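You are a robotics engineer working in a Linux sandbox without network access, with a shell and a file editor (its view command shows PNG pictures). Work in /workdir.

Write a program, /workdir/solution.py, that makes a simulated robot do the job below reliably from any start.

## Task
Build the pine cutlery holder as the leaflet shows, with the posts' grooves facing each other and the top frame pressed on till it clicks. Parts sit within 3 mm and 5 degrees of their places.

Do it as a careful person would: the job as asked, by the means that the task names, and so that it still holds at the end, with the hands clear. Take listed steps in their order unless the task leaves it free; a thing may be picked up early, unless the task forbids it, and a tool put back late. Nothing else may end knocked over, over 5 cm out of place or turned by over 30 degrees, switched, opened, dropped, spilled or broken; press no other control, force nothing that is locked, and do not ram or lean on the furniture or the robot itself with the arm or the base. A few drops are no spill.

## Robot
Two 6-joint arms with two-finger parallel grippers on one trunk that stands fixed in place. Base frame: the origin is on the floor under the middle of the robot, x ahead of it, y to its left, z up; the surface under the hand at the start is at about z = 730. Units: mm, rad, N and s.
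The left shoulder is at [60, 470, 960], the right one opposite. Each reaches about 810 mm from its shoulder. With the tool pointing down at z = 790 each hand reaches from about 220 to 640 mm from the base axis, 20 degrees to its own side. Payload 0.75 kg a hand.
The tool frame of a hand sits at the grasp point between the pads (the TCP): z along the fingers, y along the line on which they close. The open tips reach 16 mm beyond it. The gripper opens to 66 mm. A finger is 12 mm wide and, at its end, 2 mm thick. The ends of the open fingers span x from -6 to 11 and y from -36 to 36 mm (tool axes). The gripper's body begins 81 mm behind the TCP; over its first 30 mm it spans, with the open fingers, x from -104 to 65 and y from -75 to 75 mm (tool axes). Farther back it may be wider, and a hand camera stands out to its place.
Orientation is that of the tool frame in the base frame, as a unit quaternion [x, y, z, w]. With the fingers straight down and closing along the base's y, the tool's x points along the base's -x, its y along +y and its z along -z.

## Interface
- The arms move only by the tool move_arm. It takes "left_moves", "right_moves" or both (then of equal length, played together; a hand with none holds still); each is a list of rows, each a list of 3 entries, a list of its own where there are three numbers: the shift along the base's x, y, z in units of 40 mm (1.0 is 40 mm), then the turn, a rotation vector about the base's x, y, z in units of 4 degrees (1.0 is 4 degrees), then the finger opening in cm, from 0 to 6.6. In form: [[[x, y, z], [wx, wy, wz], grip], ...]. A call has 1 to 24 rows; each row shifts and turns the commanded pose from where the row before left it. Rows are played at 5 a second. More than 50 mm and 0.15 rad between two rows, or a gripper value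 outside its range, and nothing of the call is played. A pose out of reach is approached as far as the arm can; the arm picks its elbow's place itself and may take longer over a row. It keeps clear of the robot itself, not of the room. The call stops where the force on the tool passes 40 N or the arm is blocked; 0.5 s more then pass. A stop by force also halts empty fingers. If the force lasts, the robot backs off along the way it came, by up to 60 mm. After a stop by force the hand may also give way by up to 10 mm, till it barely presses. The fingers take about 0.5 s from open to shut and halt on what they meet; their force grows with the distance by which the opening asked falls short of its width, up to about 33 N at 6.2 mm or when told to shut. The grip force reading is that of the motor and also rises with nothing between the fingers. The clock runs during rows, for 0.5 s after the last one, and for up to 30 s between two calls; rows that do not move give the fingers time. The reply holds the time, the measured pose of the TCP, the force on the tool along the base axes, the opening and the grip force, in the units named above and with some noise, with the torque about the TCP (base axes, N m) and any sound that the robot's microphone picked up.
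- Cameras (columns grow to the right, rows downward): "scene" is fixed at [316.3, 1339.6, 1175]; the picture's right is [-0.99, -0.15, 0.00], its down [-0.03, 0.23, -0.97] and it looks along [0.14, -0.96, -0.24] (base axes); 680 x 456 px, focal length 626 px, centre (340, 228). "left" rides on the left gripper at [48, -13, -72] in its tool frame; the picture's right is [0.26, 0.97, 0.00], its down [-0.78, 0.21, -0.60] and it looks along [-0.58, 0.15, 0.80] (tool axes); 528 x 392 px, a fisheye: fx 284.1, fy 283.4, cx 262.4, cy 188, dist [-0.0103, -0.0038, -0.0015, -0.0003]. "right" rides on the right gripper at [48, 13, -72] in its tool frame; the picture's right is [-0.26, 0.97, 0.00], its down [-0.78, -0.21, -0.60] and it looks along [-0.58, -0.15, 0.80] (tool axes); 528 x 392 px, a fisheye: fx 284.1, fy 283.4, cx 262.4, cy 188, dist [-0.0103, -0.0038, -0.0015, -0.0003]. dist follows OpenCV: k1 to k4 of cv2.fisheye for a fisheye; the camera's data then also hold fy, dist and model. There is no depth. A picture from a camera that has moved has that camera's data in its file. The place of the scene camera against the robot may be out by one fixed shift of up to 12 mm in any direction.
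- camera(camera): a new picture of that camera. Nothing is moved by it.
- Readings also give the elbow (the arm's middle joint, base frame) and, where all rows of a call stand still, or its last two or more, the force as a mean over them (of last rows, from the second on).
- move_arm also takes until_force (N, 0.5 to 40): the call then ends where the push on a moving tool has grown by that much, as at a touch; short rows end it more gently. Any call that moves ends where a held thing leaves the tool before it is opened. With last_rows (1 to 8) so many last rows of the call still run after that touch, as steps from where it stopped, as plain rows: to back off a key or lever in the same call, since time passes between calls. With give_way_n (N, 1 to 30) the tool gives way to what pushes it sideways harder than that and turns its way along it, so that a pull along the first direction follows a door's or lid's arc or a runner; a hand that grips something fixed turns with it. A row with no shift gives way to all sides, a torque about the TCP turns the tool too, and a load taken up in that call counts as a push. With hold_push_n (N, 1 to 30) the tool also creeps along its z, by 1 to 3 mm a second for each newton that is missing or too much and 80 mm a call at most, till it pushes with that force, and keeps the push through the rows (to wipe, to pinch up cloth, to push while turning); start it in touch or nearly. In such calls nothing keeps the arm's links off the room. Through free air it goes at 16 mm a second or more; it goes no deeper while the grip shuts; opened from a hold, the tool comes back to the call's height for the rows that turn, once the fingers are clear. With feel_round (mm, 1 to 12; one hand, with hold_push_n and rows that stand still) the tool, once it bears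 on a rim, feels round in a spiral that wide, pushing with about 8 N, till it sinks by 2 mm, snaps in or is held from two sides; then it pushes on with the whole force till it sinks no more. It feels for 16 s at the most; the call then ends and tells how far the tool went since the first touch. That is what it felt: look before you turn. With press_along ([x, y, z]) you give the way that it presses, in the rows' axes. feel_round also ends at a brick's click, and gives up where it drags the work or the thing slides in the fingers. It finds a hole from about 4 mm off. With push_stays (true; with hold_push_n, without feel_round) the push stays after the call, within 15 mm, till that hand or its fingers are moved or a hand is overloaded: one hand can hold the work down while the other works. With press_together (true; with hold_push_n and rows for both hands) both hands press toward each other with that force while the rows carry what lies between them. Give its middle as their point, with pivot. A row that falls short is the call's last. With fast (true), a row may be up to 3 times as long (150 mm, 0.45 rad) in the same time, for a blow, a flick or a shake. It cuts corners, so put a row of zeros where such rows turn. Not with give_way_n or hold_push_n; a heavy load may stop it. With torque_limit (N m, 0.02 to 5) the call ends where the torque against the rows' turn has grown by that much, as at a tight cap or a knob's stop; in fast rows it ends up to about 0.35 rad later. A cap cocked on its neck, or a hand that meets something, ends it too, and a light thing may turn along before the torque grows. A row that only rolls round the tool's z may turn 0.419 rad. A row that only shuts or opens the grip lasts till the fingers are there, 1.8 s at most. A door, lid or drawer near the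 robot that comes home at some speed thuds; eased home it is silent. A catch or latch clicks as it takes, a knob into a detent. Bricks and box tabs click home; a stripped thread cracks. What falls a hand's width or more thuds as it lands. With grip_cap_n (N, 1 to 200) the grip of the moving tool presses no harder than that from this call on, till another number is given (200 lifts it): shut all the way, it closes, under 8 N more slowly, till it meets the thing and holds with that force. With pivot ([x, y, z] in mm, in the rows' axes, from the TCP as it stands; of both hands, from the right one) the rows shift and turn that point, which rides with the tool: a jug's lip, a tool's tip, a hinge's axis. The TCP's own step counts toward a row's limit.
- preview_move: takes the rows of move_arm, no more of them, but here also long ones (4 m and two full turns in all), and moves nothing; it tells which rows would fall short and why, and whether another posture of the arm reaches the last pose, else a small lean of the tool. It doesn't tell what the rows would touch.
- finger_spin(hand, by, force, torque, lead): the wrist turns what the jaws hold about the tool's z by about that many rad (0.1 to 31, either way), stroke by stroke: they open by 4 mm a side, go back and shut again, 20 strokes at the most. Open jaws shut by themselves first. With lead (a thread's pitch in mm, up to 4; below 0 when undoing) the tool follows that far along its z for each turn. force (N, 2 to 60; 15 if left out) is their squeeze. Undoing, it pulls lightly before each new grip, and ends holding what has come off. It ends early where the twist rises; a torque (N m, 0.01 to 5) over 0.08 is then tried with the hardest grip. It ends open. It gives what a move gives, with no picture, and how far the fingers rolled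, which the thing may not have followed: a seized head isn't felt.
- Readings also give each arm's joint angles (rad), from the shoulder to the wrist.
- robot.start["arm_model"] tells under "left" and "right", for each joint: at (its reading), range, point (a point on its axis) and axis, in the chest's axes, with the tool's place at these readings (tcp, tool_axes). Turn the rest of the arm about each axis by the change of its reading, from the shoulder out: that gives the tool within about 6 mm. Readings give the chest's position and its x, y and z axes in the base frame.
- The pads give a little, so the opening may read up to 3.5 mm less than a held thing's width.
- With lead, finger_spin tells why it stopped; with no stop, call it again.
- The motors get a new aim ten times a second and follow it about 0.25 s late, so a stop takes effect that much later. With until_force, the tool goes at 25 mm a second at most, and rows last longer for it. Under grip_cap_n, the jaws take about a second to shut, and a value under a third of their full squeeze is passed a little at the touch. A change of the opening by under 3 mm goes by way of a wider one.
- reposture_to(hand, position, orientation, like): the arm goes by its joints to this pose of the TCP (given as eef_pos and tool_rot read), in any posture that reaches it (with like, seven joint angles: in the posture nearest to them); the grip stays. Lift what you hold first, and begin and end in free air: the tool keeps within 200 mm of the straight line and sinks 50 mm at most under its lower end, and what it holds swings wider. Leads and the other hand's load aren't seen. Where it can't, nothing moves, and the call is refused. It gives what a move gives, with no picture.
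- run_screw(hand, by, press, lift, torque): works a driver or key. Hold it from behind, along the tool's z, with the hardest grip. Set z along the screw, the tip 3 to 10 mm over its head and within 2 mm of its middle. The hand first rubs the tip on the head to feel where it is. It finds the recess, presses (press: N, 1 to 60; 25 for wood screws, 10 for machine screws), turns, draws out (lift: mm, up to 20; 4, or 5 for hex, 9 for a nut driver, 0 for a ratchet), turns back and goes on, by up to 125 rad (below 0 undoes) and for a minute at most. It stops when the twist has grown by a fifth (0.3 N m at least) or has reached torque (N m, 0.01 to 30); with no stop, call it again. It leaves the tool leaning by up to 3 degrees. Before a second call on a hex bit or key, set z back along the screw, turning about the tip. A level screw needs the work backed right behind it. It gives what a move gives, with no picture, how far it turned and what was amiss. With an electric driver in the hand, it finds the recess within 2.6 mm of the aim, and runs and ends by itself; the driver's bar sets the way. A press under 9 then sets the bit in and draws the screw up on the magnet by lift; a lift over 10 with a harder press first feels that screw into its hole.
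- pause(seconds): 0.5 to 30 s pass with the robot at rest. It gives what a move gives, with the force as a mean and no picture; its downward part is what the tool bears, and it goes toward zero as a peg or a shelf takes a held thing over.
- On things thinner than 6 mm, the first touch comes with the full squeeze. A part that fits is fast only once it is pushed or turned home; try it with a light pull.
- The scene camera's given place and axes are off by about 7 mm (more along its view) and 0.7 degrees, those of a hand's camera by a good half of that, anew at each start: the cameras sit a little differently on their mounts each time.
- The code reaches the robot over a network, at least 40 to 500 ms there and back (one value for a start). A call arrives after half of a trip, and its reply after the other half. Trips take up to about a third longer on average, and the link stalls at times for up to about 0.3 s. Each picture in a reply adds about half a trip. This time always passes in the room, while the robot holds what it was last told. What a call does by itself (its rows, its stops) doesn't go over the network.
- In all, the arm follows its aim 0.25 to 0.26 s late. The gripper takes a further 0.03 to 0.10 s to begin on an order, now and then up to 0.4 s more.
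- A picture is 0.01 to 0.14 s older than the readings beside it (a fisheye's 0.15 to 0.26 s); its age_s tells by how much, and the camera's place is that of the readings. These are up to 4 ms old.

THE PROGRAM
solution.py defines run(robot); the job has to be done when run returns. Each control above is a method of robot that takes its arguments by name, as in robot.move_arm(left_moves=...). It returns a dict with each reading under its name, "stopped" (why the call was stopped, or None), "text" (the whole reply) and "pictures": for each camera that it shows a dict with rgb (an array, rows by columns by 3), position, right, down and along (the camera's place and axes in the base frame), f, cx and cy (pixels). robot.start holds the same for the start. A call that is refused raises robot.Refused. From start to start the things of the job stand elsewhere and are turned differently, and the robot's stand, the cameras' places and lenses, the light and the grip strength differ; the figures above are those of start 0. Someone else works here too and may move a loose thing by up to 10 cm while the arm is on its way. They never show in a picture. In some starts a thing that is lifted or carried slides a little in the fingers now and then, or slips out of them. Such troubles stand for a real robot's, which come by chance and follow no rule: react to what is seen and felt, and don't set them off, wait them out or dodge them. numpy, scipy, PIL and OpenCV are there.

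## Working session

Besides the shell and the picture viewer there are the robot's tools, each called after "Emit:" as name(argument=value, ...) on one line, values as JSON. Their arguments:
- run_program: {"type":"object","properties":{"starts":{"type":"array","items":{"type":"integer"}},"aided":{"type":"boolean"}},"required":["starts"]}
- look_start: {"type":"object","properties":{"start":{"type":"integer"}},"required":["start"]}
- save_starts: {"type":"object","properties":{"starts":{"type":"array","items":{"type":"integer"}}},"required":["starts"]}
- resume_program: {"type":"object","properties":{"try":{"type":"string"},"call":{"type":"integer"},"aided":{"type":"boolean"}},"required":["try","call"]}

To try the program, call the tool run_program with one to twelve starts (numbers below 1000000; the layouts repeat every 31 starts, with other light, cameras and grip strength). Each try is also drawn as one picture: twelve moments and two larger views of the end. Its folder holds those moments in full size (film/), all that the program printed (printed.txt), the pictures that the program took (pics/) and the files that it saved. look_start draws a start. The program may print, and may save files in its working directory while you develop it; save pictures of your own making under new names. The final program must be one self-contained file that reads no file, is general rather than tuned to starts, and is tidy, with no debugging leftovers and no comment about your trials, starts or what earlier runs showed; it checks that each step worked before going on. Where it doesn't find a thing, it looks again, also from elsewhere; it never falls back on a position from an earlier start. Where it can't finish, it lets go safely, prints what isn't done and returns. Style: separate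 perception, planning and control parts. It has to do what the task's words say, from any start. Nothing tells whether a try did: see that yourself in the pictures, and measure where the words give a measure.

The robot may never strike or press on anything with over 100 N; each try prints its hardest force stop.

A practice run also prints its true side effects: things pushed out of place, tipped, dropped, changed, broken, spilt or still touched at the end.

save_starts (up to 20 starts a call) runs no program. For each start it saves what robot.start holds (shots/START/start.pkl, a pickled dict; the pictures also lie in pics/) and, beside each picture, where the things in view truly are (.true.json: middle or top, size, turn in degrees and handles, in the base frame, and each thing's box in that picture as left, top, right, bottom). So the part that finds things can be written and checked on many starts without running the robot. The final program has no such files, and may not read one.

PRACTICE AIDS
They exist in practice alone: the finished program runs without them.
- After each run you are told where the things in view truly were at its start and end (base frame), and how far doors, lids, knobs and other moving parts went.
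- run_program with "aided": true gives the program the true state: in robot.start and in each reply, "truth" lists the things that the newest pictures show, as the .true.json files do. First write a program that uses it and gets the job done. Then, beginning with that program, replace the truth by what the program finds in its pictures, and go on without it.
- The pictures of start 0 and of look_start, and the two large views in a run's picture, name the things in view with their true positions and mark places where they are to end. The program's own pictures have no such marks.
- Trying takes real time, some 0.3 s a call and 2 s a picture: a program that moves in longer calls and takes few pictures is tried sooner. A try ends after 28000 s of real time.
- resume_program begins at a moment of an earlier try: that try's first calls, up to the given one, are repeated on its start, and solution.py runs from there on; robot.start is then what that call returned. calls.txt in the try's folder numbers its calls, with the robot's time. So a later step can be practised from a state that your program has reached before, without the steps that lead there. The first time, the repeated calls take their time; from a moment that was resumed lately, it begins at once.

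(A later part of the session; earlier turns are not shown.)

```bash
cd /workdir && ls && ls dev dev/src runs && wc -l dev/src/*.py dev/hook*.py && cat dev/src/a_geometry.py dev/src/b_kit.py
```

```text
dev
pics
runs
shots
solution.py
start0
view
dev:
__pycache__
an1.py
an2.py
an3.py
build.py
hook.py
hooks.py
kin.py
kit0.py
lib.py
old_control.py
overview.py
sheet.py
show.py
simple.py
src
startposes.pkl
t1.py
t10.py
t11.py
t12.py
t13.py
t14.py
t15.py
t16.py
t17.py
t18.py
t2.py
t20.py
t21.py
t22.py
t23.py
t3.py
t4.py
t5.py
t6.py
t7.py
t8.py
t9.py
tools.py
vis0.py
x1.py
x2.py
x3.py
x4.py
x5.py
zoom.py

dev/src:
a_geometry.py
b_kit.py
c_perception.py
d_planning.py
e_control.py
f_job.py

runs:
002_start1
004_start0
005_start0
006_start0
007_start0
008_start0
008_start24
009_start0
009_start16
010_start0
010_start16
011_start0
011_start12
012_start0
012_start1
012_start2
012_start3
013_start0
013_start1
013_start2
014_start0
014_start1
014_start2
015_start11
015_start12
015_start20
015_start3
  165 dev/src/a_geometry.py
  194 dev/src/b_kit.py
  441 dev/src/c_perception.py
  292 dev/src/d_planning.py
  161 dev/src/e_control.py
  202 dev/src/f_job.py
    2 dev/hook.py
   67 dev/hooks.py
 1524 total
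"""Builds the pine cutlery holder: four posts, two wide panels, three narrow panels, the top frame.

Parts of this file: geometry, the kit's shapes, perception, planning, control, and the job itself.
Units are mm, rad and N; poses are 4 x 4 matrices in the robot's base frame unless said otherwise.
"""
import functools
import itertools

import cv2
import numpy as np
from scipy.spatial import ConvexHull
from scipy.spatial.transform import Rotation

# ======================================================================================
# Geometry
# ======================================================================================

SIDES = ('left', 'right')
OTHER = {'left': 'right', 'right': 'left'}
SIGN = {'left': 1, 'right': -1}
X, Y, Z = np.eye(3)
DEG = np.pi / 180


def turn(vector):
    return Rotation.from_rotvec(vector).as_matrix()


def turn_vector(matrix):
    return Rotation.from_matrix(matrix).as_rotvec()


def about(axis, angle):
    """The rotation (or rotations) about the x, y or z axis."""
    result = np.tile(np.eye(3), np.shape(angle) + (1, 1))
    i, j = (axis + 1) % 3, (axis + 2) % 3
    result[..., i, i] = result[..., j, j] = np.cos(angle)
    result[..., j, i], result[..., i, j] = np.sin(angle), -np.sin(angle)
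    return result


def about_y(angle):
    return about(1, angle)


def about_z(angle):
    return about(2, angle)


def pose(position=(0, 0, 0), rotation=np.eye(3)):
    result = np.eye(4)
    result[:3, :3], result[:3, 3] = rotation, position
    return result


def upright(x, y, z, yaw=0.0):
    return pose((x, y, z), about_z(yaw))


def nudge(step):
    """The pose (or poses) made of a shift and a rotation vector."""
    step = np.asarray(step, float)
    result = np.tile(np.eye(4), step.shape[:-1] + (1, 1))
    result[..., :3, :3], result[..., :3, 3] = turn(step[..., 3:]), step[..., :3]
    return result


def invert(frame):
    return pose(-frame[:3, :3].T @ frame[:3, 3], frame[:3, :3].T)


def carry(frame, points):
    return points @ np.swapaxes(frame[..., :3, :3], -1, -2) + (frame[:, None, :3, 3] if frame.ndim == 3 else frame[:3, 3])


def offset(first, second):
    """The shift and the rotation vector that lead from one pose to another, in the axes of the first."""
    step = invert(first) @ second
    return np.r_[step[:3, 3], turn_vector(step[:3, :3])]


def raised(frame, height):
    return pose(Z * height) @ frame


def yaw_of(frame):
    return np.arctan2(frame[1, 0], frame[0, 0])


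def tilt_of(frame):
    return np.arccos(np.clip(frame[2, 2], -1, 1))


def wrap(angle, period=2 * np.pi):
    return (angle + period / 2) % period - period / 2


def blend(first, second, share):
    """The pose that lies that share of the straight way from the first to the second."""
    rotation = turn(share * turn_vector(second[:3, :3] @ first[:3, :3].T)) @ first[:3, :3]
    return pose(first[:3, 3] + share * (second[:3, 3] - first[:3, 3]), rotation)


def twists_of(frame):
    """How shifts along and turns about a frame's axes move the space: columns of (velocity at 0, spin)."""
    axes = frame[:3, :3]
    return np.block([[axes, np.cross(frame[:3, 3], axes.T).T], [np.zeros((3, 3)), axes]])


def hand_pose(position, heading=0.0, lean=0.0):
    """Fingers down, closing across the heading, their tips leaning forward along it."""
    return pose(position, about_z(heading) @ about_y(np.pi - lean))


SHOULDER = {side: np.array([60.0, 470.0 * SIGN[side], 960.0]) for side in SIDES}
UPPER_ARM, FOREARM, HAND = np.array([60.0, 0.0, 300.0]), 300.0, 200.0


def arm_chain(side, joints):
    """The tool's pose, and each joint's axis and a point on it."""
    s = -SIGN[side]
    upper = about_z(s * joints[0]) @ about_y(joints[1])
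    elbow = SHOULDER[side] + upper @ UPPER_ARM
    fore = upper @ about_y(joints[2])
    wrist = elbow + FOREARM * fore[:, 2]
    hand = fore @ about_z(s * joints[3]) @ about_y(joints[4])
    axes = np.array([s * Z, upper[:, 1], upper[:, 1], s * fore[:, 2], hand[:, 1], s * hand[:, 2]])
    points = np.array([SHOULDER[side], SHOULDER[side], elbow, wrist, wrist, wrist])
    return pose(wrist + HAND * hand[:, 2], hand @ about_z(s * joints[5])), axes, points


def tool_at(side, joints):
    return arm_chain(side, joints)[0]


def joints_for(side, tool):
    """The joint angles, elbow up, that put the tool there (or many tools); a stretched arm if it is too far."""
    s = -SIGN[side]
    x, y, z = np.moveaxis(wrist_of(side, tool), -1, 0)
    upper, crook = np.linalg.norm(UPPER_ARM), np.arctan2(UPPER_ARM[0], UPPER_ARM[2])
    bend = np.arccos(np.clip((x * x + y * y + z * z - upper ** 2 - FOREARM ** 2) / (2 * upper * FOREARM), -1, 1))
    waist = np.arctan2(y, x)
    shoulder = np.arctan2(np.hypot(x, y), z) - np.arctan2(FOREARM * np.sin(bend), upper + FOREARM * np.cos(bend)) - crook
    rest = about_y(-shoulder - bend - crook) @ about_z(-waist) @ tool[..., :3, :3]
    return np.stack([s * waist, shoulder, bend + crook, s * np.arctan2(rest[..., 1, 2], rest[..., 0, 2]),
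                     np.arccos(np.clip(rest[..., 2, 2], -1, 1)), s * np.arctan2(rest[..., 2, 1], -rest[..., 2, 0])], -1)


def wrist_of(side, tool):
    """The way from the shoulder to the wrist."""
    return tool[..., :3, 3] - HAND * tool[..., :3, 2] - SHOULDER[side]


def bearing(side, point):
    """The heading from the shoulder to a point."""
    return np.arctan2(point[1] - SHOULDER[side][1], point[0] - SHOULDER[side][0])


def camera_mount(side):
    """The hand camera's nominal pose in the tool frame (x right, y down, z along its view)."""
    s = SIGN[side]
    axes = np.array([[.2567 * s, .9665, 0], [-.775, .2058 * s, -.5975], [-.5775, .1533 * s, .8018]]).T
    return pose((48.5, -12.7 * s, -73.0), turn(turn_vector(axes)))


# ======================================================================================
# The kit's and the gripper's shapes
# ======================================================================================

PINE, WALNUT, GREY, RACK = 1, 2, 3, 4
TABLE_Z, BOARD_THICKNESS, BASE_THICKNESS = 730.0, 8.0, 20.0
HOLE_X, HOLE_Y = 62.0, 37.0
TENON, POST_TOP, DOWEL_TOP, PANEL_HEIGHT, RIB_TOP = 13.0, 101.0, 109.0, 87.5, 77.5


class Shape:
    """A rigid thing made of boxes (x0, x1, y0, y1, z0, z1, material), as the cameras see it.

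    Its edges are sampled as points with directions, grouped in short runs; its faces as spots with
    a material. Round holes add rings of edge; blanks are boxes that hide things but show no edges.
    """

    def __init__(self, boxes, step=2.0, rings=(), blanks=()):
        self.low, self.high = self.corners(boxes)
        self.materials = np.array([box[6] for box in boxes])
        lines = self.straight_edges(step) + [self.ring(*ring) for ring in rings]
        self.points = np.concatenate([points for points, _ in lines])
        self.directions = np.concatenate([directions for _, directions in lines])
        self.line = np.concatenate([np.full(len(points), k) for k, (points, _) in enumerate(lines)])
        bits = np.concatenate([np.arange(len(points)) // (4 if np.ptp(directions, axis=0).max() == 0 else 2)
                               for points, directions in lines])
        self.run = np.unique(self.line * 1000 + bits, return_inverse=True)[1]
        self.spots, self.spot_materials = self.face_spots(4 * step)
        self.low, self.high = self.corners(list(boxes) + list(blanks))
        self.skin = self.skin_points()

    @staticmethod
    def corners(boxes):
        spans = np.array([box[:6] for box in boxes], float).reshape(-1, 3, 2)
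        return spans.min(2), spans.max(2)

    def material_at(self, points):
        inside = ((points[:, None] > self.low) & (points[:, None] < self.high)).all(2)
        return (inside * self.materials).max(1)

    def straight_edges(self, step):
        """The pieces of the boxes' edges along which the surface folds or changes its material."""
        lines = []
        for a, along in enumerate(np.eye(3)):
            first, second = np.roll(along, 1), np.roll(along, 2)
            places = {(u, v) for low, high in zip(self.low, self.high)
                      for u in (low @ first, high @ first) for v in (low @ second, high @ second)}
            stations = np.arange(self.low[:, a].min() + .513 * step, self.high[:, a].max() - .3 * step, step)
            for u, v in sorted(places):
                points = u * first + v * second + stations[:, None] * along
                around = np.array([self.material_at(points + .05 * (i * first + j * second))
                                   for i in (-1, 1) for j in (-1, 1)])
                solid = (around > 0).sum(0)
                shows = (solid % 2 == 1) | ((solid == 2) & (2 * around.max(0) != around.sum(0)))
                if shows.sum() > 1:
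                    lines.append((points[shows], np.tile(along, (shows.sum(), 1))))
        return lines

    @staticmethod
    def ring(centre, radius):
        angles = np.arange(20) * np.pi / 10
        outward = np.c_[np.cos(angles), np.sin(angles), 0 * angles]
        return np.array(centre) + radius * outward, np.cross(Z, outward)

    def face_spots(self, step):
        spots, materials = [], []
        for low, high, material in zip(self.low, self.high, self.materials):
            counts = np.maximum(1, np.round((high - low) / step)).astype(int)
            grids = [low[a] + (np.arange(counts[a]) + .5) / counts[a] * (high[a] - low[a]) for a in range(3)]
            for a, face in [(a, face) for a in range(3) for face in (low[a] - .02, high[a] + .02)]:
                points = np.array(list(itertools.product(*[[face] if b == a else grids[b] for b in range(3)])))
                points = points[(self.material_at(points) == 0) & (points[:, 2] > 0)]
                spots.append(points)
                materials.append(np.full(len(points), material))
        return np.concatenate(spots), np.concatenate(materials)

    def skin_points(self, step=8.0):
        """A coarse lattice on the boxes' faces, for keeping clear of them."""
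        points = []
        for low, high in zip(self.low, self.high):
            lattice = np.array(list(itertools.product(*[np.linspace(a, b, int(2 + (b - a) / step)) for a, b in zip(low, high)])))
            points.append(lattice[((lattice == low) | (lattice == high)).any(1)])
        points = np.concatenate(points)
        return points[np.unique(np.round(points / 6), axis=0, return_index=True)[1]]

    def hides(self, eye, points):
        """Which points (in this shape's frame) it hides from the eye."""
        rays = points - eye
        rays[np.abs(rays) < 1e-9] = 1e-9
        first, second = (self.low + .08 - eye) / rays[:, None], (self.high - .08 - eye) / rays[:, None]
        enter, leave = np.minimum(first, second).max(2), np.maximum(first, second).min(2)
        return ((enter < leave) & (enter < 1) & (leave > 0)).any(1)

    def distance(self, points):
        """How far the points (in this shape's frame) are from it."""
        gaps = np.maximum(0, np.maximum(self.low - points[:, None], points[:, None] - self.high))
        return np.sqrt((gaps ** 2).sum(2).min(1))


def holed_base(half=5.7):
    x0, x1, y0, y1 = HOLE_X - half, HOLE_X + half, HOLE_Y - half, HOLE_Y + half
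    slabs = [(-80, 80, -y0, y0), (-80, 80, y1, 55), (-80, 80, -55, -y1)]
    slabs += [(u, v, s * y0, s * y1) for s in (-1, 1) for u, v in ((-80, -x1), (-x0, x0), (x1, 80))]
    return [slab + (0, BASE_THICKNESS, PINE) for slab in slabs] + [(-80, 80, -55, 55, 0, 6, PINE)]


BASE = Shape(holed_base())
# A post's grooves open to its own +x and +y.
POST = Shape([box + (TENON, POST_TOP, WALNUT) for box in
              ((-9, 3.9, -9, 3.9), (3.9, 9, -9, -3.5), (-9, -3.5, 3.9, 9), (3.5, 9, 3.5, 9))]
             + [(-5, 5, -5, 5, 0, TENON, PINE)], step=1.5, blanks=[(-4, 4, -4, 4, POST_TOP, DOWEL_TOP)])
# A wide panel's ribs stand out to its own +y.
WIDE_PANEL = Shape([(-57.5, 57.5, -3, 3, 0, PANEL_HEIGHT, PINE)]
                   + [(s * 3.5, s * 8.3, 3, 8, 0, RIB_TOP, WALNUT) for s in (-1, 1)])
NARROW_PANEL = Shape([(-32.5, 32.5, -3, 3, 0, PANEL_HEIGHT, PINE)])
FRAME = Shape([box + (0, 10, WALNUT) for s in (-1, 1) for box in ((-73, 73, s * 27, s * 47), (s * 53, s * 73, -27, 27))]
              + [(-6, 6, -27, 27, 0, 28, WALNUT)],
              rings=[((i * HOLE_X, j * HOLE_Y, 10), 4.0) for i in (-1, 1) for j in (-1, 1)])

# How the kit comes packed: each part's shape and its (x, y, yaw) on its board.
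POST_RACK = [(POST, x, -85, yaw * DEG) for x, yaw in ((-100, 90), (-34, 0), (32, -90), (98, 90))] \
    + [(WIDE_PANEL, 0, y, np.pi) for y in (0, 85)]
PANEL_RACK = [(NARROW_PANEL, -75, y, 0) for y in (-85, 0, 85)]


def board_with(rack):
    holders = []
    for shape, x, y, _ in rack:
        half_x, half_y, top = {POST: (13, 13, 21), WIDE_PANEL: (50, 10, 26), NARROW_PANEL: (39, 10, 26)}[shape]
        holders.append((x - half_x, x + half_x, y - half_y, y + half_y, BOARD_THICKNESS, top))
    shape = Shape([(-145, 145, -135, 135, 0, BOARD_THICKNESS, GREY)], step=4.0, blanks=holders)
    free = shape.distance(shape.spots + 4 * Z) > 3
    shape.spots, shape.spot_materials = shape.spots[free], shape.spot_materials[free]
    shape.skin = shape.skin[shape.skin[:, 2] > 20]
    return shape


POST_BOARD, PANEL_BOARD = board_with(POST_RACK), board_with(PANEL_RACK)


class Place:
    """Where a part belongs on the base.

    Its slots are the part's right poses there. Coming down, the part can move sideways till it is
    `hover` above a slot and enters its fit at `mouth`; `mates` are the points of its foot that enter.
    """

    def __init__(self, name, shape, position, yaws, mouth, hover, mates):
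        self.name, self.shape, self.mouth, self.hover = name, shape, mouth, hover
        self.slots = [upright(*position, yaw * DEG) for yaw in yaws]
        self.mates = np.array([(x, y, 0.0) for x, y in mates])


CORNERS = ((-1, -1), (1, -1), (1, 1), (-1, 1))
POST_FOOT, POST_HEIGHT = BASE_THICKNESS - TENON, POST_TOP - TENON
# The leaflet's steps, each with the places that it fills.
LEAFLET = [
    [Place('corner post', POST, (i * HOLE_X, j * HOLE_Y, POST_FOOT), [90 * k], TENON, TENON + 5, [(0, 0)])
     for k, (i, j) in enumerate(CORNERS)],
    [Place('wide panel', WIDE_PANEL, (0, j * HOLE_Y, BASE_THICKNESS), [90 + 90 * j], POST_HEIGHT, POST_HEIGHT + 12,
           [(-55.5, 0), (55.5, 0)]) for j in (-1, 1)],
    [Place('end panel', NARROW_PANEL, (i * HOLE_X, 0, BASE_THICKNESS), [90, -90], POST_HEIGHT, POST_HEIGHT + 12,
           [(-30.5, 0), (30.5, 0)]) for i in (-1, 1)],
    [Place('divider', NARROW_PANEL, (0, 0, BASE_THICKNESS), [90, -90], RIB_TOP, PANEL_HEIGHT + 5, [(-31, 0), (31, 0)])],
    [Place('top frame', FRAME, (0, 0, BASE_THICKNESS + POST_HEIGHT), [0, 180], 8, 14,
           [(i * HOLE_X, j * HOLE_Y) for i, j in CORNERS])]]

# A finger in the tool frame, with y counted outward from its pad: convex pieces, and the straight
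# edges that its own hand's camera sees against the background.
FINGER_PIECES = [
    np.array([(-1.5, 0, 16), (8, 0, 16), (8.5, 2, 16), (-1.5, 2, 16), (-26, 7, -53), (-26, 30, -50), (17, 5.5, -38), (19.7, 26, -39)]),
    np.array([(x, y, z) for x, z in ((14, -35), (21, -38), (26.5, -46), (26.5, -60), (14, -60)) for y in (6, 30)]),
    np.array(list(itertools.product((-26, 24), (7, 30), (-53, -81))))]
FINGER_EDGES = [((-1.05, 0, 16.07), (-26.12, 6.97, -52.64)), ((7.81, 0, 16.2), (-1.75, -.1, 15.87)),
                ((8.54, 1.9, 16.72), (19.7, 26.23, -38.98))]
# The rest of the gripper: its body with the bracket, and the camera.
HAND_PIECES = [np.array(list(itertools.product((-45, 45), (-75, 75), (-81, -111)))),
               np.array(list(itertools.product((-125, -45), (-35, 35), (-81, -135)))),
               np.array(list(itertools.product((-35, 35), (-35, 35), (-111, -230)))),
               np.array(list(itertools.product((35, 70), (-32, 32), (-66, -111))))]


def gripper_pieces(opening):
    fingers = [(piece + Y * opening / 2) * (1, s, 1) for piece in FINGER_PIECES for s in (-1, 1)]
    return fingers, HAND_PIECES


def between_corners(piece, count):
    """Points on the lines between all corners of a convex piece."""
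    first, second = np.triu_indices(len(piece), 1)
    shares = np.linspace(0, 1, count)[:, None, None]
    return (piece[first] * shares + piece[second] * (1 - shares)).reshape(-1, 3)
```

```bash
cd /workdir && cat dev/src/c_perception.py
```

```text
# ======================================================================================
# Perception
# ======================================================================================


def read_joints(reply, side):
    return joints_for(side, pose(reply[side + '_eef_pos'], Rotation.from_quat(reply[side + '_tool_rot']).as_matrix()))


class Picture:
    """One picture of a hand's camera, with the arms' readings at that moment."""

    def __init__(self, data, reply, side, white=None):
        self.side, self.rgb = side, data['rgb']
        self.focal, self.centre = np.array([data['f'], data['fy']]), np.array([data['cx'], data['cy']])
        self.distortion = data['dist']
        self.joints = {s: read_joints(reply, s) for s in SIDES}
        self.opening = {s: reply[s + '_grip_width'] for s in SIDES}
        self.smooth = cv2.GaussianBlur(self.rgb.astype(np.float32), (0, 0), .6)
        self.white = self.table_colour() if white is None else white
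        self.clear = np.ones(self.rgb.shape[:2], bool)
        self.cues = {}

    def chroma(self):
        light = np.log(cv2.GaussianBlur(self.smooth, (0, 0), .8) + 4)
        return np.dstack([light[..., 0] - light[..., 1], light[..., 1] - light[..., 2]])

    def table_colour(self):
        """The chroma of the bright yellowish table top, against which the camera's colour cast is taken out."""
        chroma, green = self.chroma(), self.smooth[..., 1]
        yellowish = chroma[..., 1] > .18
        return np.median(chroma[yellowish & (green >= np.percentile(green[yellowish], 50))], axis=0) \
            if yellowish.mean() > .05 else None

    def project(self, points):
        """Pixels of points in the camera's frame."""
        off_axis = np.hypot(points[..., 0], points[..., 1]) + 1e-9
        angle = np.arctan2(off_axis, points[..., 2])
        square, k = np.minimum(angle * angle, 2), self.distortion
        radius = angle * (1 + square * (k[0] + square * (k[1] + square * (k[2] + square * k[3]))))
        return points[..., :2] * (radius / off_axis)[..., None] * self.focal + self.centre

    def cells(self, pixels):
        height, width = self.clear.shape
        return np.clip(pixels[..., 1] + .5, 0, height - 1).astype(int), np.clip(pixels[..., 0] + .5, 0, width - 1).astype(int)

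    def mask_out(self, pieces):
        """Marks what is not worth looking at: the picture's rim, and convex pieces (in the camera's frame)."""
        covered = np.zeros(self.clear.shape, np.uint8)
        for piece in pieces:
            points = between_corners(piece, 7)
            points = points[points[:, 2] > .2 * np.linalg.norm(points, axis=1)]
            if len(points) > 2:
                cv2.fillConvexPoly(covered, cv2.convexHull(self.project(points).round().astype(np.int32)), 1)
        covered[[0, -1]] = covered[:, [0, -1]] = 1
        rows, columns = np.indices(covered.shape)
        covered[np.hypot(columns - self.centre[0], rows - self.centre[1]) > 290] = 1
        self.clear, self.cues = cv2.dilate(covered, np.ones((7, 7))) == 0, {}

    def cue_maps(self, blur):
        """Per pixel: how strongly and which way an edge runs (2 maps), and how like each material it is (-1 to 1)."""
        if 0 not in self.cues:
            light = np.log(self.smooth + 12)
            gx, gy = cv2.Sobel(light, -1, 1, 0) / 8, cv2.Sobel(light, -1, 0, 1) / 8
            energy = (gx * gx + gy * gy).sum(2) + .035 ** 2
            chroma = self.chroma() - (self.white if self.white is not None else (.07, .32))
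            yellow = chroma[..., 1]
            red = chroma[..., 0] - .24 * yellow
            ramp = lambda value, width: np.clip(value / width, -1, 1)
            pine = np.minimum.reduce([ramp(red - .018, .015), ramp(.1 - red, .03), ramp(yellow + .08, .05)])
            grey = np.minimum(ramp(-.05 - red, .025), ramp(-.18 - yellow, .06))
            maps = [(gy * gy - gx * gx).sum(2) / energy, -2 * (gx * gy).sum(2) / energy,
                    pine, ramp(red - .1, .03), grey]
            self.cues[0] = (np.dstack(maps) * self.clear[..., None]).astype(np.float32)
        if blur not in self.cues:
            self.cues[blur] = cv2.GaussianBlur(self.cues[0], (0, 0), blur, borderType=cv2.BORDER_CONSTANT)
            self.cues[blur][..., :2] *= np.sqrt(blur)
        return self.cues[blur]

    def likeness(self, marks, frames, blur):
        """How well the picture bears out the marks, for each of the frames that carry them into the camera's."""
        points, directions, spots, materials = marks
        maps, frames = self.cue_maps(blur), frames.astype(np.float32)
        pixels = self.project(carry(frames, points))
        run = self.project(carry(frames, points + directions)) - pixels
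        u, v, edge = run[..., 0], run[..., 1], maps[self.cells(pixels)]
        along = (edge[..., 0] * (u * u - v * v) + edge[..., 1] * 2 * u * v) / (u * u + v * v + .05)
        return along.mean(1) + .5 * maps[self.cells(self.project(carry(frames, spots))) + (1 + materials,)].mean(1)

    def find_edges(self, points, directions, runs, reach, strong=12):
        """For each run of points (in the camera's frame), how far across it the picture's edge lies.

        Returns each run's first index, its middle, the pixels that it moves across itself for each mm
        along the camera's axes, the edge's offset in pixels, and how plain that edge is (0 to 1).
        """
        pixels = self.project(points)
        along = self.project(points + .1 * directions) - pixels
        length = np.linalg.norm(along, axis=1)
        along /= length[:, None] + 1e-9
        across = along[:, ::-1] * (-1, 1)
        gains = np.stack([((self.project(points + .05 * axis) - pixels) * across).sum(1) / .05 for axis in np.eye(3)], 1)
        stations = np.arange(-reach - 1.5, reach + 1.6, .5)
        profile = 0
        for shift in (-.7, .7):
            grid = (pixels + shift * along)[:, None] + stations[:, None] * across[:, None]
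            profile += cv2.remap(self.smooth, grid.astype(np.float32), None, cv2.INTER_CUBIC, borderMode=cv2.BORDER_REPLICATE) / 2
        first = np.flatnonzero(np.r_[True, np.diff(runs) != 0])
        count = np.diff(np.r_[first, len(runs)])
        mean = lambda values: (np.add.reduceat(values, first).T / count).T
        profile = np.maximum(mean(profile), 1)
        slope = np.linalg.norm(profile[:, 2:] - profile[:, :-2], axis=2)
        stations = stations[2:-2]
        peaks = (slope[:, 1:-1] >= slope[:, 2:]) & (slope[:, 1:-1] > slope[:, :-2])
        merit = peaks * np.minimum(slope[:, 1:-1], strong) * np.exp(-.5 * (stations / (.6 * reach)) ** 2)
        best, rows = merit.argmax(1), np.arange(len(first))
        before, top, after = (slope[rows, best + k] for k in range(3))
        shifts = stations[best] + .25 * (before - after) / np.minimum(before - 2 * top + after, -1e-6)
        plain = (merit.max(1) > 0) * np.clip((top - 2) / 6, 0, 1) * np.minimum(mean(length) * count * 4, 1)
        return first, mean(points), mean(gains), shifts, plain


class Body:
    """Something with a pose: in the room (no parent), on another body, or on a hand (parent 'left' or 'right')."""

    def __init__(self, name, shape, slot):
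        self.name, self.shape, self.slot = name, shape, slice(slot, slot + 6)
        self.parent, self.local, self.known = None, np.eye(4), False

    def root(self):
        return self.parent.root() if isinstance(self.parent, Body) else self


def spread(shift, height, tilt, yaw):
    """Standard deviations of a pose in its own frame, from mm and degrees."""
    return np.array([shift, shift, height, tilt * DEG, tilt * DEG, yaw * DEG])


class Scene:
    """Where everything is, kept by a Kalman filter that is fed with the edges in the hands' pictures.

    Besides the bodies' poses it keeps what the arms' readings miss: an offset for each joint, which
    drifts as the arm moves, and the way each camera sits on its hand.
    """

    def __init__(self, joints):
        self.joints, self.joints_seen = dict(joints), dict(joints)
        self.offsets = {side: np.zeros(6) for side in SIDES}
        self.offset_slot = {side: slice(6 * k, 6 * k + 6) for k, side in enumerate(SIDES)}
        self.covariance = np.diag(np.tile([.01, .012, .015, .04, .04, .05], 2) ** 2)
        self.nodes, self.random = [], np.random.default_rng(0)
        self.cameras = {side: self.add(side + ' camera', None) for side in SIDES}
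        for side, camera in self.cameras.items():
            self.put(camera, side, camera_mount(side), spread(2.5, 3.5, .35, .45))

    # ---- bookkeeping

    def add(self, name, shape):
        self.nodes.append(Body(name, shape, len(self.covariance)))
        self.covariance = np.pad(self.covariance, (0, 6))
        self.loosen(self.nodes[-1], np.ones(6))
        return self.nodes[-1]

    def put(self, body, parent, local, deviations):
        body.parent, body.local, body.known = parent, local, True
        self.covariance[body.slot] = self.covariance[:, body.slot] = 0
        self.loosen(body, deviations)

    def loosen(self, body, deviations):
        self.covariance[body.slot, body.slot] += np.diag(np.square(deviations) + 1e-10)

    def forget(self, body):
        body.known = False

    def hand_over(self, body, parent, deviations):
        self.put(body, parent, invert(self.pose(parent)) @ self.pose(body), deviations)

    def bodies(self):
        return [body for body in self.nodes if body.shape and body.known and body.root().known]

    def family(self, head):
        return [body for body in self.bodies() if body is head or body.parent is head]

    def save(self):
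        return dict(self.offsets), [(node.parent, node.local, node.known) for node in self.nodes], self.covariance.copy()

    def restore(self, saved, step=None):
        """Goes back to saved poses, or to those moved by a step of the filter's state."""
        step = np.zeros(len(self.covariance)) if step is None else step
        self.offsets = {side: saved[0][side] + step[self.offset_slot[side]] for side in SIDES}
        for node, (parent, local, known) in zip(self.nodes, saved[1]):
            node.parent, node.local, node.known = parent, local @ nudge(step[node.slot]), known
        self.covariance = saved[2].copy()

    def pose(self, node, joints=None):
        """The true pose of a body or of a hand's tool."""
        if node is None:
            return np.eye(4)
        if node in SIDES:
            return tool_at(node, (joints or self.joints)[node] + self.offsets[node])
        return self.pose(node.parent, joints) @ node.local

    def twists(self, node, joints):
        """How each entry of the filter's state moves a body or a tool."""
        if isinstance(node, Body):
            result = self.twists(node.parent, joints)
            result[:, node.slot] = twists_of(self.pose(node, joints))
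            return result
        result = np.zeros((6, len(self.covariance)))
        if node:
            _, axes, points = arm_chain(node, joints[node] + self.offsets[node])
            result[:, self.offset_slot[node]] = np.c_[np.cross(points, axes), axes].T
        return result

    def sighting(self, picture, body):
        """A body's pose in a picture's camera frame, and how the filter's state moves it there."""
        camera = self.cameras[picture.side]
        to_camera = invert(self.pose(camera, picture.joints))
        motion = twists_of(to_camera) @ (self.twists(body, picture.joints) - self.twists(camera, picture.joints))
        return to_camera @ self.pose(body, picture.joints), motion

    # ---- what a picture should show

    def take_in(self, picture):
        """Lets the joints' offsets drift by the way the arms have come, and masks the grippers."""
        for side in SIDES:
            travel = np.linalg.norm(picture.joints[side] - self.joints_seen[side])
            slot = self.offset_slot[side]
            self.covariance[slot, slot] += np.diag(np.square([.001, .002, .002, .003, .003, .003]) * (travel + .02))
        self.joints_seen = dict(picture.joints)
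        self.mask(picture)

    def mask(self, picture):
        side, other = picture.side, OTHER[picture.side]
        own = [carry(invert(self.cameras[side].local), piece) for piece in gripper_pieces(picture.opening[side])[0]]
        to_camera = invert(self.pose(self.cameras[side], picture.joints)) @ self.pose(other, picture.joints)
        picture.mask_out(own + [carry(to_camera, piece) for piece in sum(gripper_pieces(picture.opening[other]), [])])

    def in_sight(self, picture, body, points):
        """The indices of those points on a body that the picture should show."""
        eye = self.pose(self.cameras[picture.side], picture.joints)
        points = carry(self.pose(body, picture.joints), points)
        index = np.flatnonzero(picture.clear[picture.cells(picture.project(carry(invert(eye), points)))])
        for other in self.bodies():
            if len(index):
                to_other = invert(self.pose(other, picture.joints))
                index = index[~other.shape.hides(carry(to_other, eye[:3, 3]), carry(to_other, points[index]))]
        return index

    def marks(self, picture, bodies, frame, count=250, only_in_sight=True):
        """A sample of the bodies' edges and spots in the given frame, for Picture.likeness."""
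        columns = [], [], [], []
        for body in bodies:
            shape, place = body.shape, invert(frame) @ self.pose(body, picture.joints)
            edges, spots = ((self.in_sight(picture, body, points) if only_in_sight else np.flatnonzero(points[:, 2] > 6.5))
                            for points in (shape.points, shape.spots))
            values = (carry(place, shape.points[edges]), shape.directions[edges] @ place[:3, :3].T,
                      carry(place, shape.spots[spots]), shape.spot_materials[spots])
            for column, value in zip(columns, values):
                column.append(value)
        points, directions, spots, materials = (np.concatenate(column) for column in columns)
        if min(len(points), len(spots)) < 8:
            return None
        some, few = self.random.permutation(len(points))[:count], self.random.permutation(len(spots))[:count]
        return points[some].astype(np.float32), directions[some].astype(np.float32), spots[few].astype(np.float32), materials[few]

    # ---- fitting

    def rough_step(self, picture, bodies, step, covariance):
        """Where bodies that move as one may be too far off for the edge fit, searches the picture for them.

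        The search keeps to what the covariance allows. Returns the step and covariance that result.
        """
        eye = self.pose(self.cameras[picture.side], picture.joints)
        marks = self.marks(picture, bodies, eye)
        if marks is None:
            return step, covariance
        middle = pose(marks[0].mean(0))
        motion = twists_of(invert(middle)) @ self.sighting(picture, bodies[0])[1]
        doubt = motion @ covariance @ motion.T + 1e-10 * np.eye(6)
        mean, scatter = np.zeros(6), 2 * doubt
        for attempt in range(14):
            trials = self.random.multivariate_normal(mean, scatter, 500 if attempt < 3 else 200, method='cholesky')
            frames = middle @ nudge(trials) @ invert(middle)
            wander = np.linalg.norm(picture.project(carry(frames[:40], marks[0][:40])).std(0), axis=1).mean()
            if wander < (2.0 if attempt == 0 else .8):
                break
            merit = picture.likeness(marks, frames, 6 if wander > 12 else 3 if wander > 4 else 1.5)
            merit -= .004 * (trials @ np.linalg.inv(doubt) * trials).sum(1)
            best = trials[np.argsort(-merit)[:25]]
            mean, scatter = best.mean(0), .8 * np.cov(best.T) + .2 * scatter
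        if attempt == 0:
            return step, covariance
        gain = covariance @ motion.T @ np.linalg.inv(doubt)
        return step + gain @ mean, covariance - .98 * gain @ doubt @ gain.T

    def edge_rows(self, picture, body, index, reach):
        """The filter's measurements for some of a body's edge points: Jacobian, offsets, plainness, precision."""
        shape = body.shape
        frame, motion = self.sighting(picture, body)
        first, middles, gains, offsets, plain = picture.find_edges(
            carry(frame, shape.points[index]), shape.directions[index] @ frame[:3, :3].T, shape.run[index], reach)
        lines = shape.line[index][first]
        variance = (.2 ** 2 + .1 ** 2 * (gains ** 2).sum(1)) * (1 + .4 * np.bincount(lines)[lines])
        return np.c_[gains, np.cross(middles, gains)] @ motion, offsets, plain, 1 / variance

    def finger_rows(self, picture, reach):
        """The same for the edges of the camera's own open fingers, which tell how it sits on the hand."""
        shares = np.linspace(.15, .85, 16)[:, None]
        edges = [(np.array(edge) + Y * picture.opening[picture.side] / 2) * (1, s, 1) for edge in FINGER_EDGES for s in (-1, 1)]
        points = np.concatenate([a + shares * (b - a) for a, b in edges])
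        directions = np.repeat([(b - a) / np.linalg.norm(b - a) for a, b in edges], len(shares), axis=0)
        camera = self.cameras[picture.side]
        frame = invert(camera.local)
        _, middles, gains, offsets, plain = picture.find_edges(
            carry(frame, points), directions @ frame[:3, :3].T, np.arange(len(points)) // 2, reach, strong=60)
        jacobian = np.zeros((len(offsets), len(self.covariance)))
        jacobian[:, camera.slot] = -np.c_[gains, np.cross(middles, gains)]
        return jacobian, offsets, plain, np.full(len(offsets), 1 / .7 ** 2)

    def settle(self, measure, reaches, step=None):
        """The filter's update, repeated with a shrinking reach while the model closes in on the edges."""
        saved, prior = self.save(), np.linalg.inv(self.covariance)
        step = np.zeros(len(prior)) if step is None else step
        for reach in reaches:
            self.restore(saved, step)
            rows = measure(reach)
            if not rows:
                return
            jacobian, offsets, plain, precision = (np.concatenate(column) for column in zip(*rows))
            wanted = offsets + jacobian @ step
            for width in (.6, .35, .25, .25):
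                weights = plain * precision / (1 + ((wanted - jacobian @ step) / (width * reach + .2)) ** 2) ** 2
                information = prior + jacobian.T @ (jacobian * weights[:, None])
                step = np.linalg.solve(information, jacobian.T @ (weights * wanted))
        self.restore(saved, step)
        covariance = np.linalg.inv(information)
        self.covariance = (covariance + covariance.T) / 2

    def fit(self, pictures, bodies):
        """Brings the estimate in line with what the pictures show of these bodies."""
        saved, step, covariance = self.save(), np.zeros(len(self.covariance)), self.covariance
        roots = sorted({body.root() for body in bodies}, key=lambda root: (np.trace(covariance[root.slot, root.slot]), root.name))
        for root, picture in itertools.product(roots, pictures):
            step, covariance = self.rough_step(picture, [body for body in bodies if body.root() is root], step, covariance)
            self.restore(saved, step)
        shown = [(picture, body, self.in_sight(picture, body, body.shape.points)) for picture in pictures for body in bodies]
        self.restore(saved)
        self.settle(lambda reach: [self.edge_rows(*entry, reach) for entry in shown if len(entry[2]) > 3], (5, 3, 2, 2), step)

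    def fit_mount(self, picture):
        self.settle(lambda reach: [self.finger_rows(picture, reach)], (20, 14, 8, 4, 2))
        self.mask(picture)

    def support(self, pictures, body):
        """How many runs of the body's edges are in sight, the share that is found, and how well its colour agrees."""
        found, tints = [np.zeros(0)], [np.zeros(0)]
        for picture in pictures:
            shape, frame = body.shape, self.sighting(picture, body)[0]
            edges, spots = self.in_sight(picture, body, shape.points), self.in_sight(picture, body, shape.spots)
            if len(edges) > 3:
                _, offsets, plain, _ = self.edge_rows(picture, body, edges, 2)
                found.append((np.abs(offsets) < .9) & (plain > .2))
            cells = picture.cells(picture.project(carry(frame, shape.spots[spots])))
            tints.append(picture.cue_maps(0)[cells + (1 + shape.spot_materials[spots],)] > 0)
        found, tints = np.concatenate(found), np.concatenate(tints)
        return len(found), found.sum() / max(len(found), 1), tints.sum() / max(len(tints), 1)

    def candidates(self, pictures, body, centre, radius, yaws, grid, blur, count=3):
        """The likeliest upright poses of a body, with what stands on it, within a square about a centre."""
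        self.put(body, None, pose(), np.ones(6))
        marks = self.marks(pictures[0], self.family(body), pose(), 120, only_in_sight=False)
        steps = np.arange(-radius, radius + 1, grid)
        shifts = np.array(list(itertools.product(steps, steps, [0]))) + centre
        frames, merits = [], []
        for yaw in yaws:
            batch = np.tile(pose(rotation=about_z(yaw)), (len(shifts), 1, 1))
            batch[:, :3, 3] = shifts
            frames.append(batch)
            merits.append(sum(picture.likeness(marks, invert(self.pose(self.cameras[picture.side], picture.joints)) @ batch, blur)
                              for picture in pictures))
        frames, merits, best = np.concatenate(frames), np.concatenate(merits), []
        for _ in range(count):
            best.append(frames[merits.argmax()])
            alike = np.abs(frames[:, :2, 0] @ best[-1][:2, 0]) > np.cos(20 * DEG)
            merits[alike & (np.linalg.norm(frames[:, :2, 3] - best[-1][:2, 3], axis=1) < 3 * grid)] = -np.inf
        return best

    def locate(self, pictures, body, centre, radius, yaws, grid=8, blur=3, tilt=.1):
        """Searches for a body that stands level near the centre. Tells whether the pictures bear it out."""
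        saved, outcomes = self.save(), []
        for candidate in self.candidates(pictures, body, centre, radius, yaws, grid, blur):
            self.restore(saved)
            self.put(body, None, candidate, spread(.6 * grid, .2 + tilt, tilt, .5 * (yaws[1] - yaws[0]) / DEG))
            self.fit(pictures, self.family(body))
            runs, edges, tint = np.array([self.support(pictures, member) for member in self.family(body)]).T
            edges, tint = runs @ edges / max(runs.sum(), 1), runs @ tint / max(runs.sum(), 1)
            outcomes.append((edges + tint if runs.sum() > 70 else 0, self.save()))
            if outcomes[-1][0] > 1.55:
                break
        merit, outcome = max(outcomes, key=lambda outcome: outcome[0])
        self.restore(outcome if merit > 1.3 else saved)
        return merit > 1.3



class Kit:
    """The kit's things in a scene, and which places are filled so far."""

    def __init__(self, scene):
        self.scene, self.filled = scene, {}
        self.base, self.frame = scene.add('base', BASE), scene.add('top frame', FRAME)
        self.boards = [scene.add('post board', POST_BOARD), scene.add('panel board', PANEL_BOARD)]
        self.parts = [self.frame]
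        for board, rack in zip(self.boards, (POST_RACK, PANEL_RACK)):
            for shape, x, y, yaw in rack:
                self.parts.append(scene.add(f'part {len(self.parts)}', shape))
                scene.put(self.parts[-1], board, upright(x, y, BOARD_THICKNESS, yaw), spread(.7, .2, .4, .7))

    def spare(self, shape):
        return [part for part in self.parts if part.shape is shape and part.known and part not in self.filled.values()]

    def steps_left(self):
        steps = [[place for place in step if place not in self.filled] for step in LEAFLET]
        return [step for step in steps if step]

    def seat(self, place, slot):
        """The slot in the room, shifted and turned to suit the parts that hold it as they really stand."""
        holders = [(self.scene.pose(part), min(spot.slots, key=lambda own: np.abs(own - part.local).sum()), part.shape)
                   for spot, part in self.filled.items() if spot is not place]
        base = self.scene.pose(self.base)
        if place.shape is POST:
            return base @ slot
        mouths, moved = carry(raised(slot, place.mouth - 1), place.mates), []
        for mouth in mouths:
            real, ideal, _ = min(holders, key=lambda holder: holder[2].distance(carry(invert(holder[1]), mouth[None]))[0])
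            moved.append(carry(invert(base @ slot) @ real @ invert(ideal), mouth)[:2] @ (1, 1j))
        moved = np.array(moved)
        yaw = np.angle(moved @ (place.mates[:, :2] @ (1, -1j)))
        return base @ slot @ upright(moved.mean().real, moved.mean().imag, 0, yaw)
```

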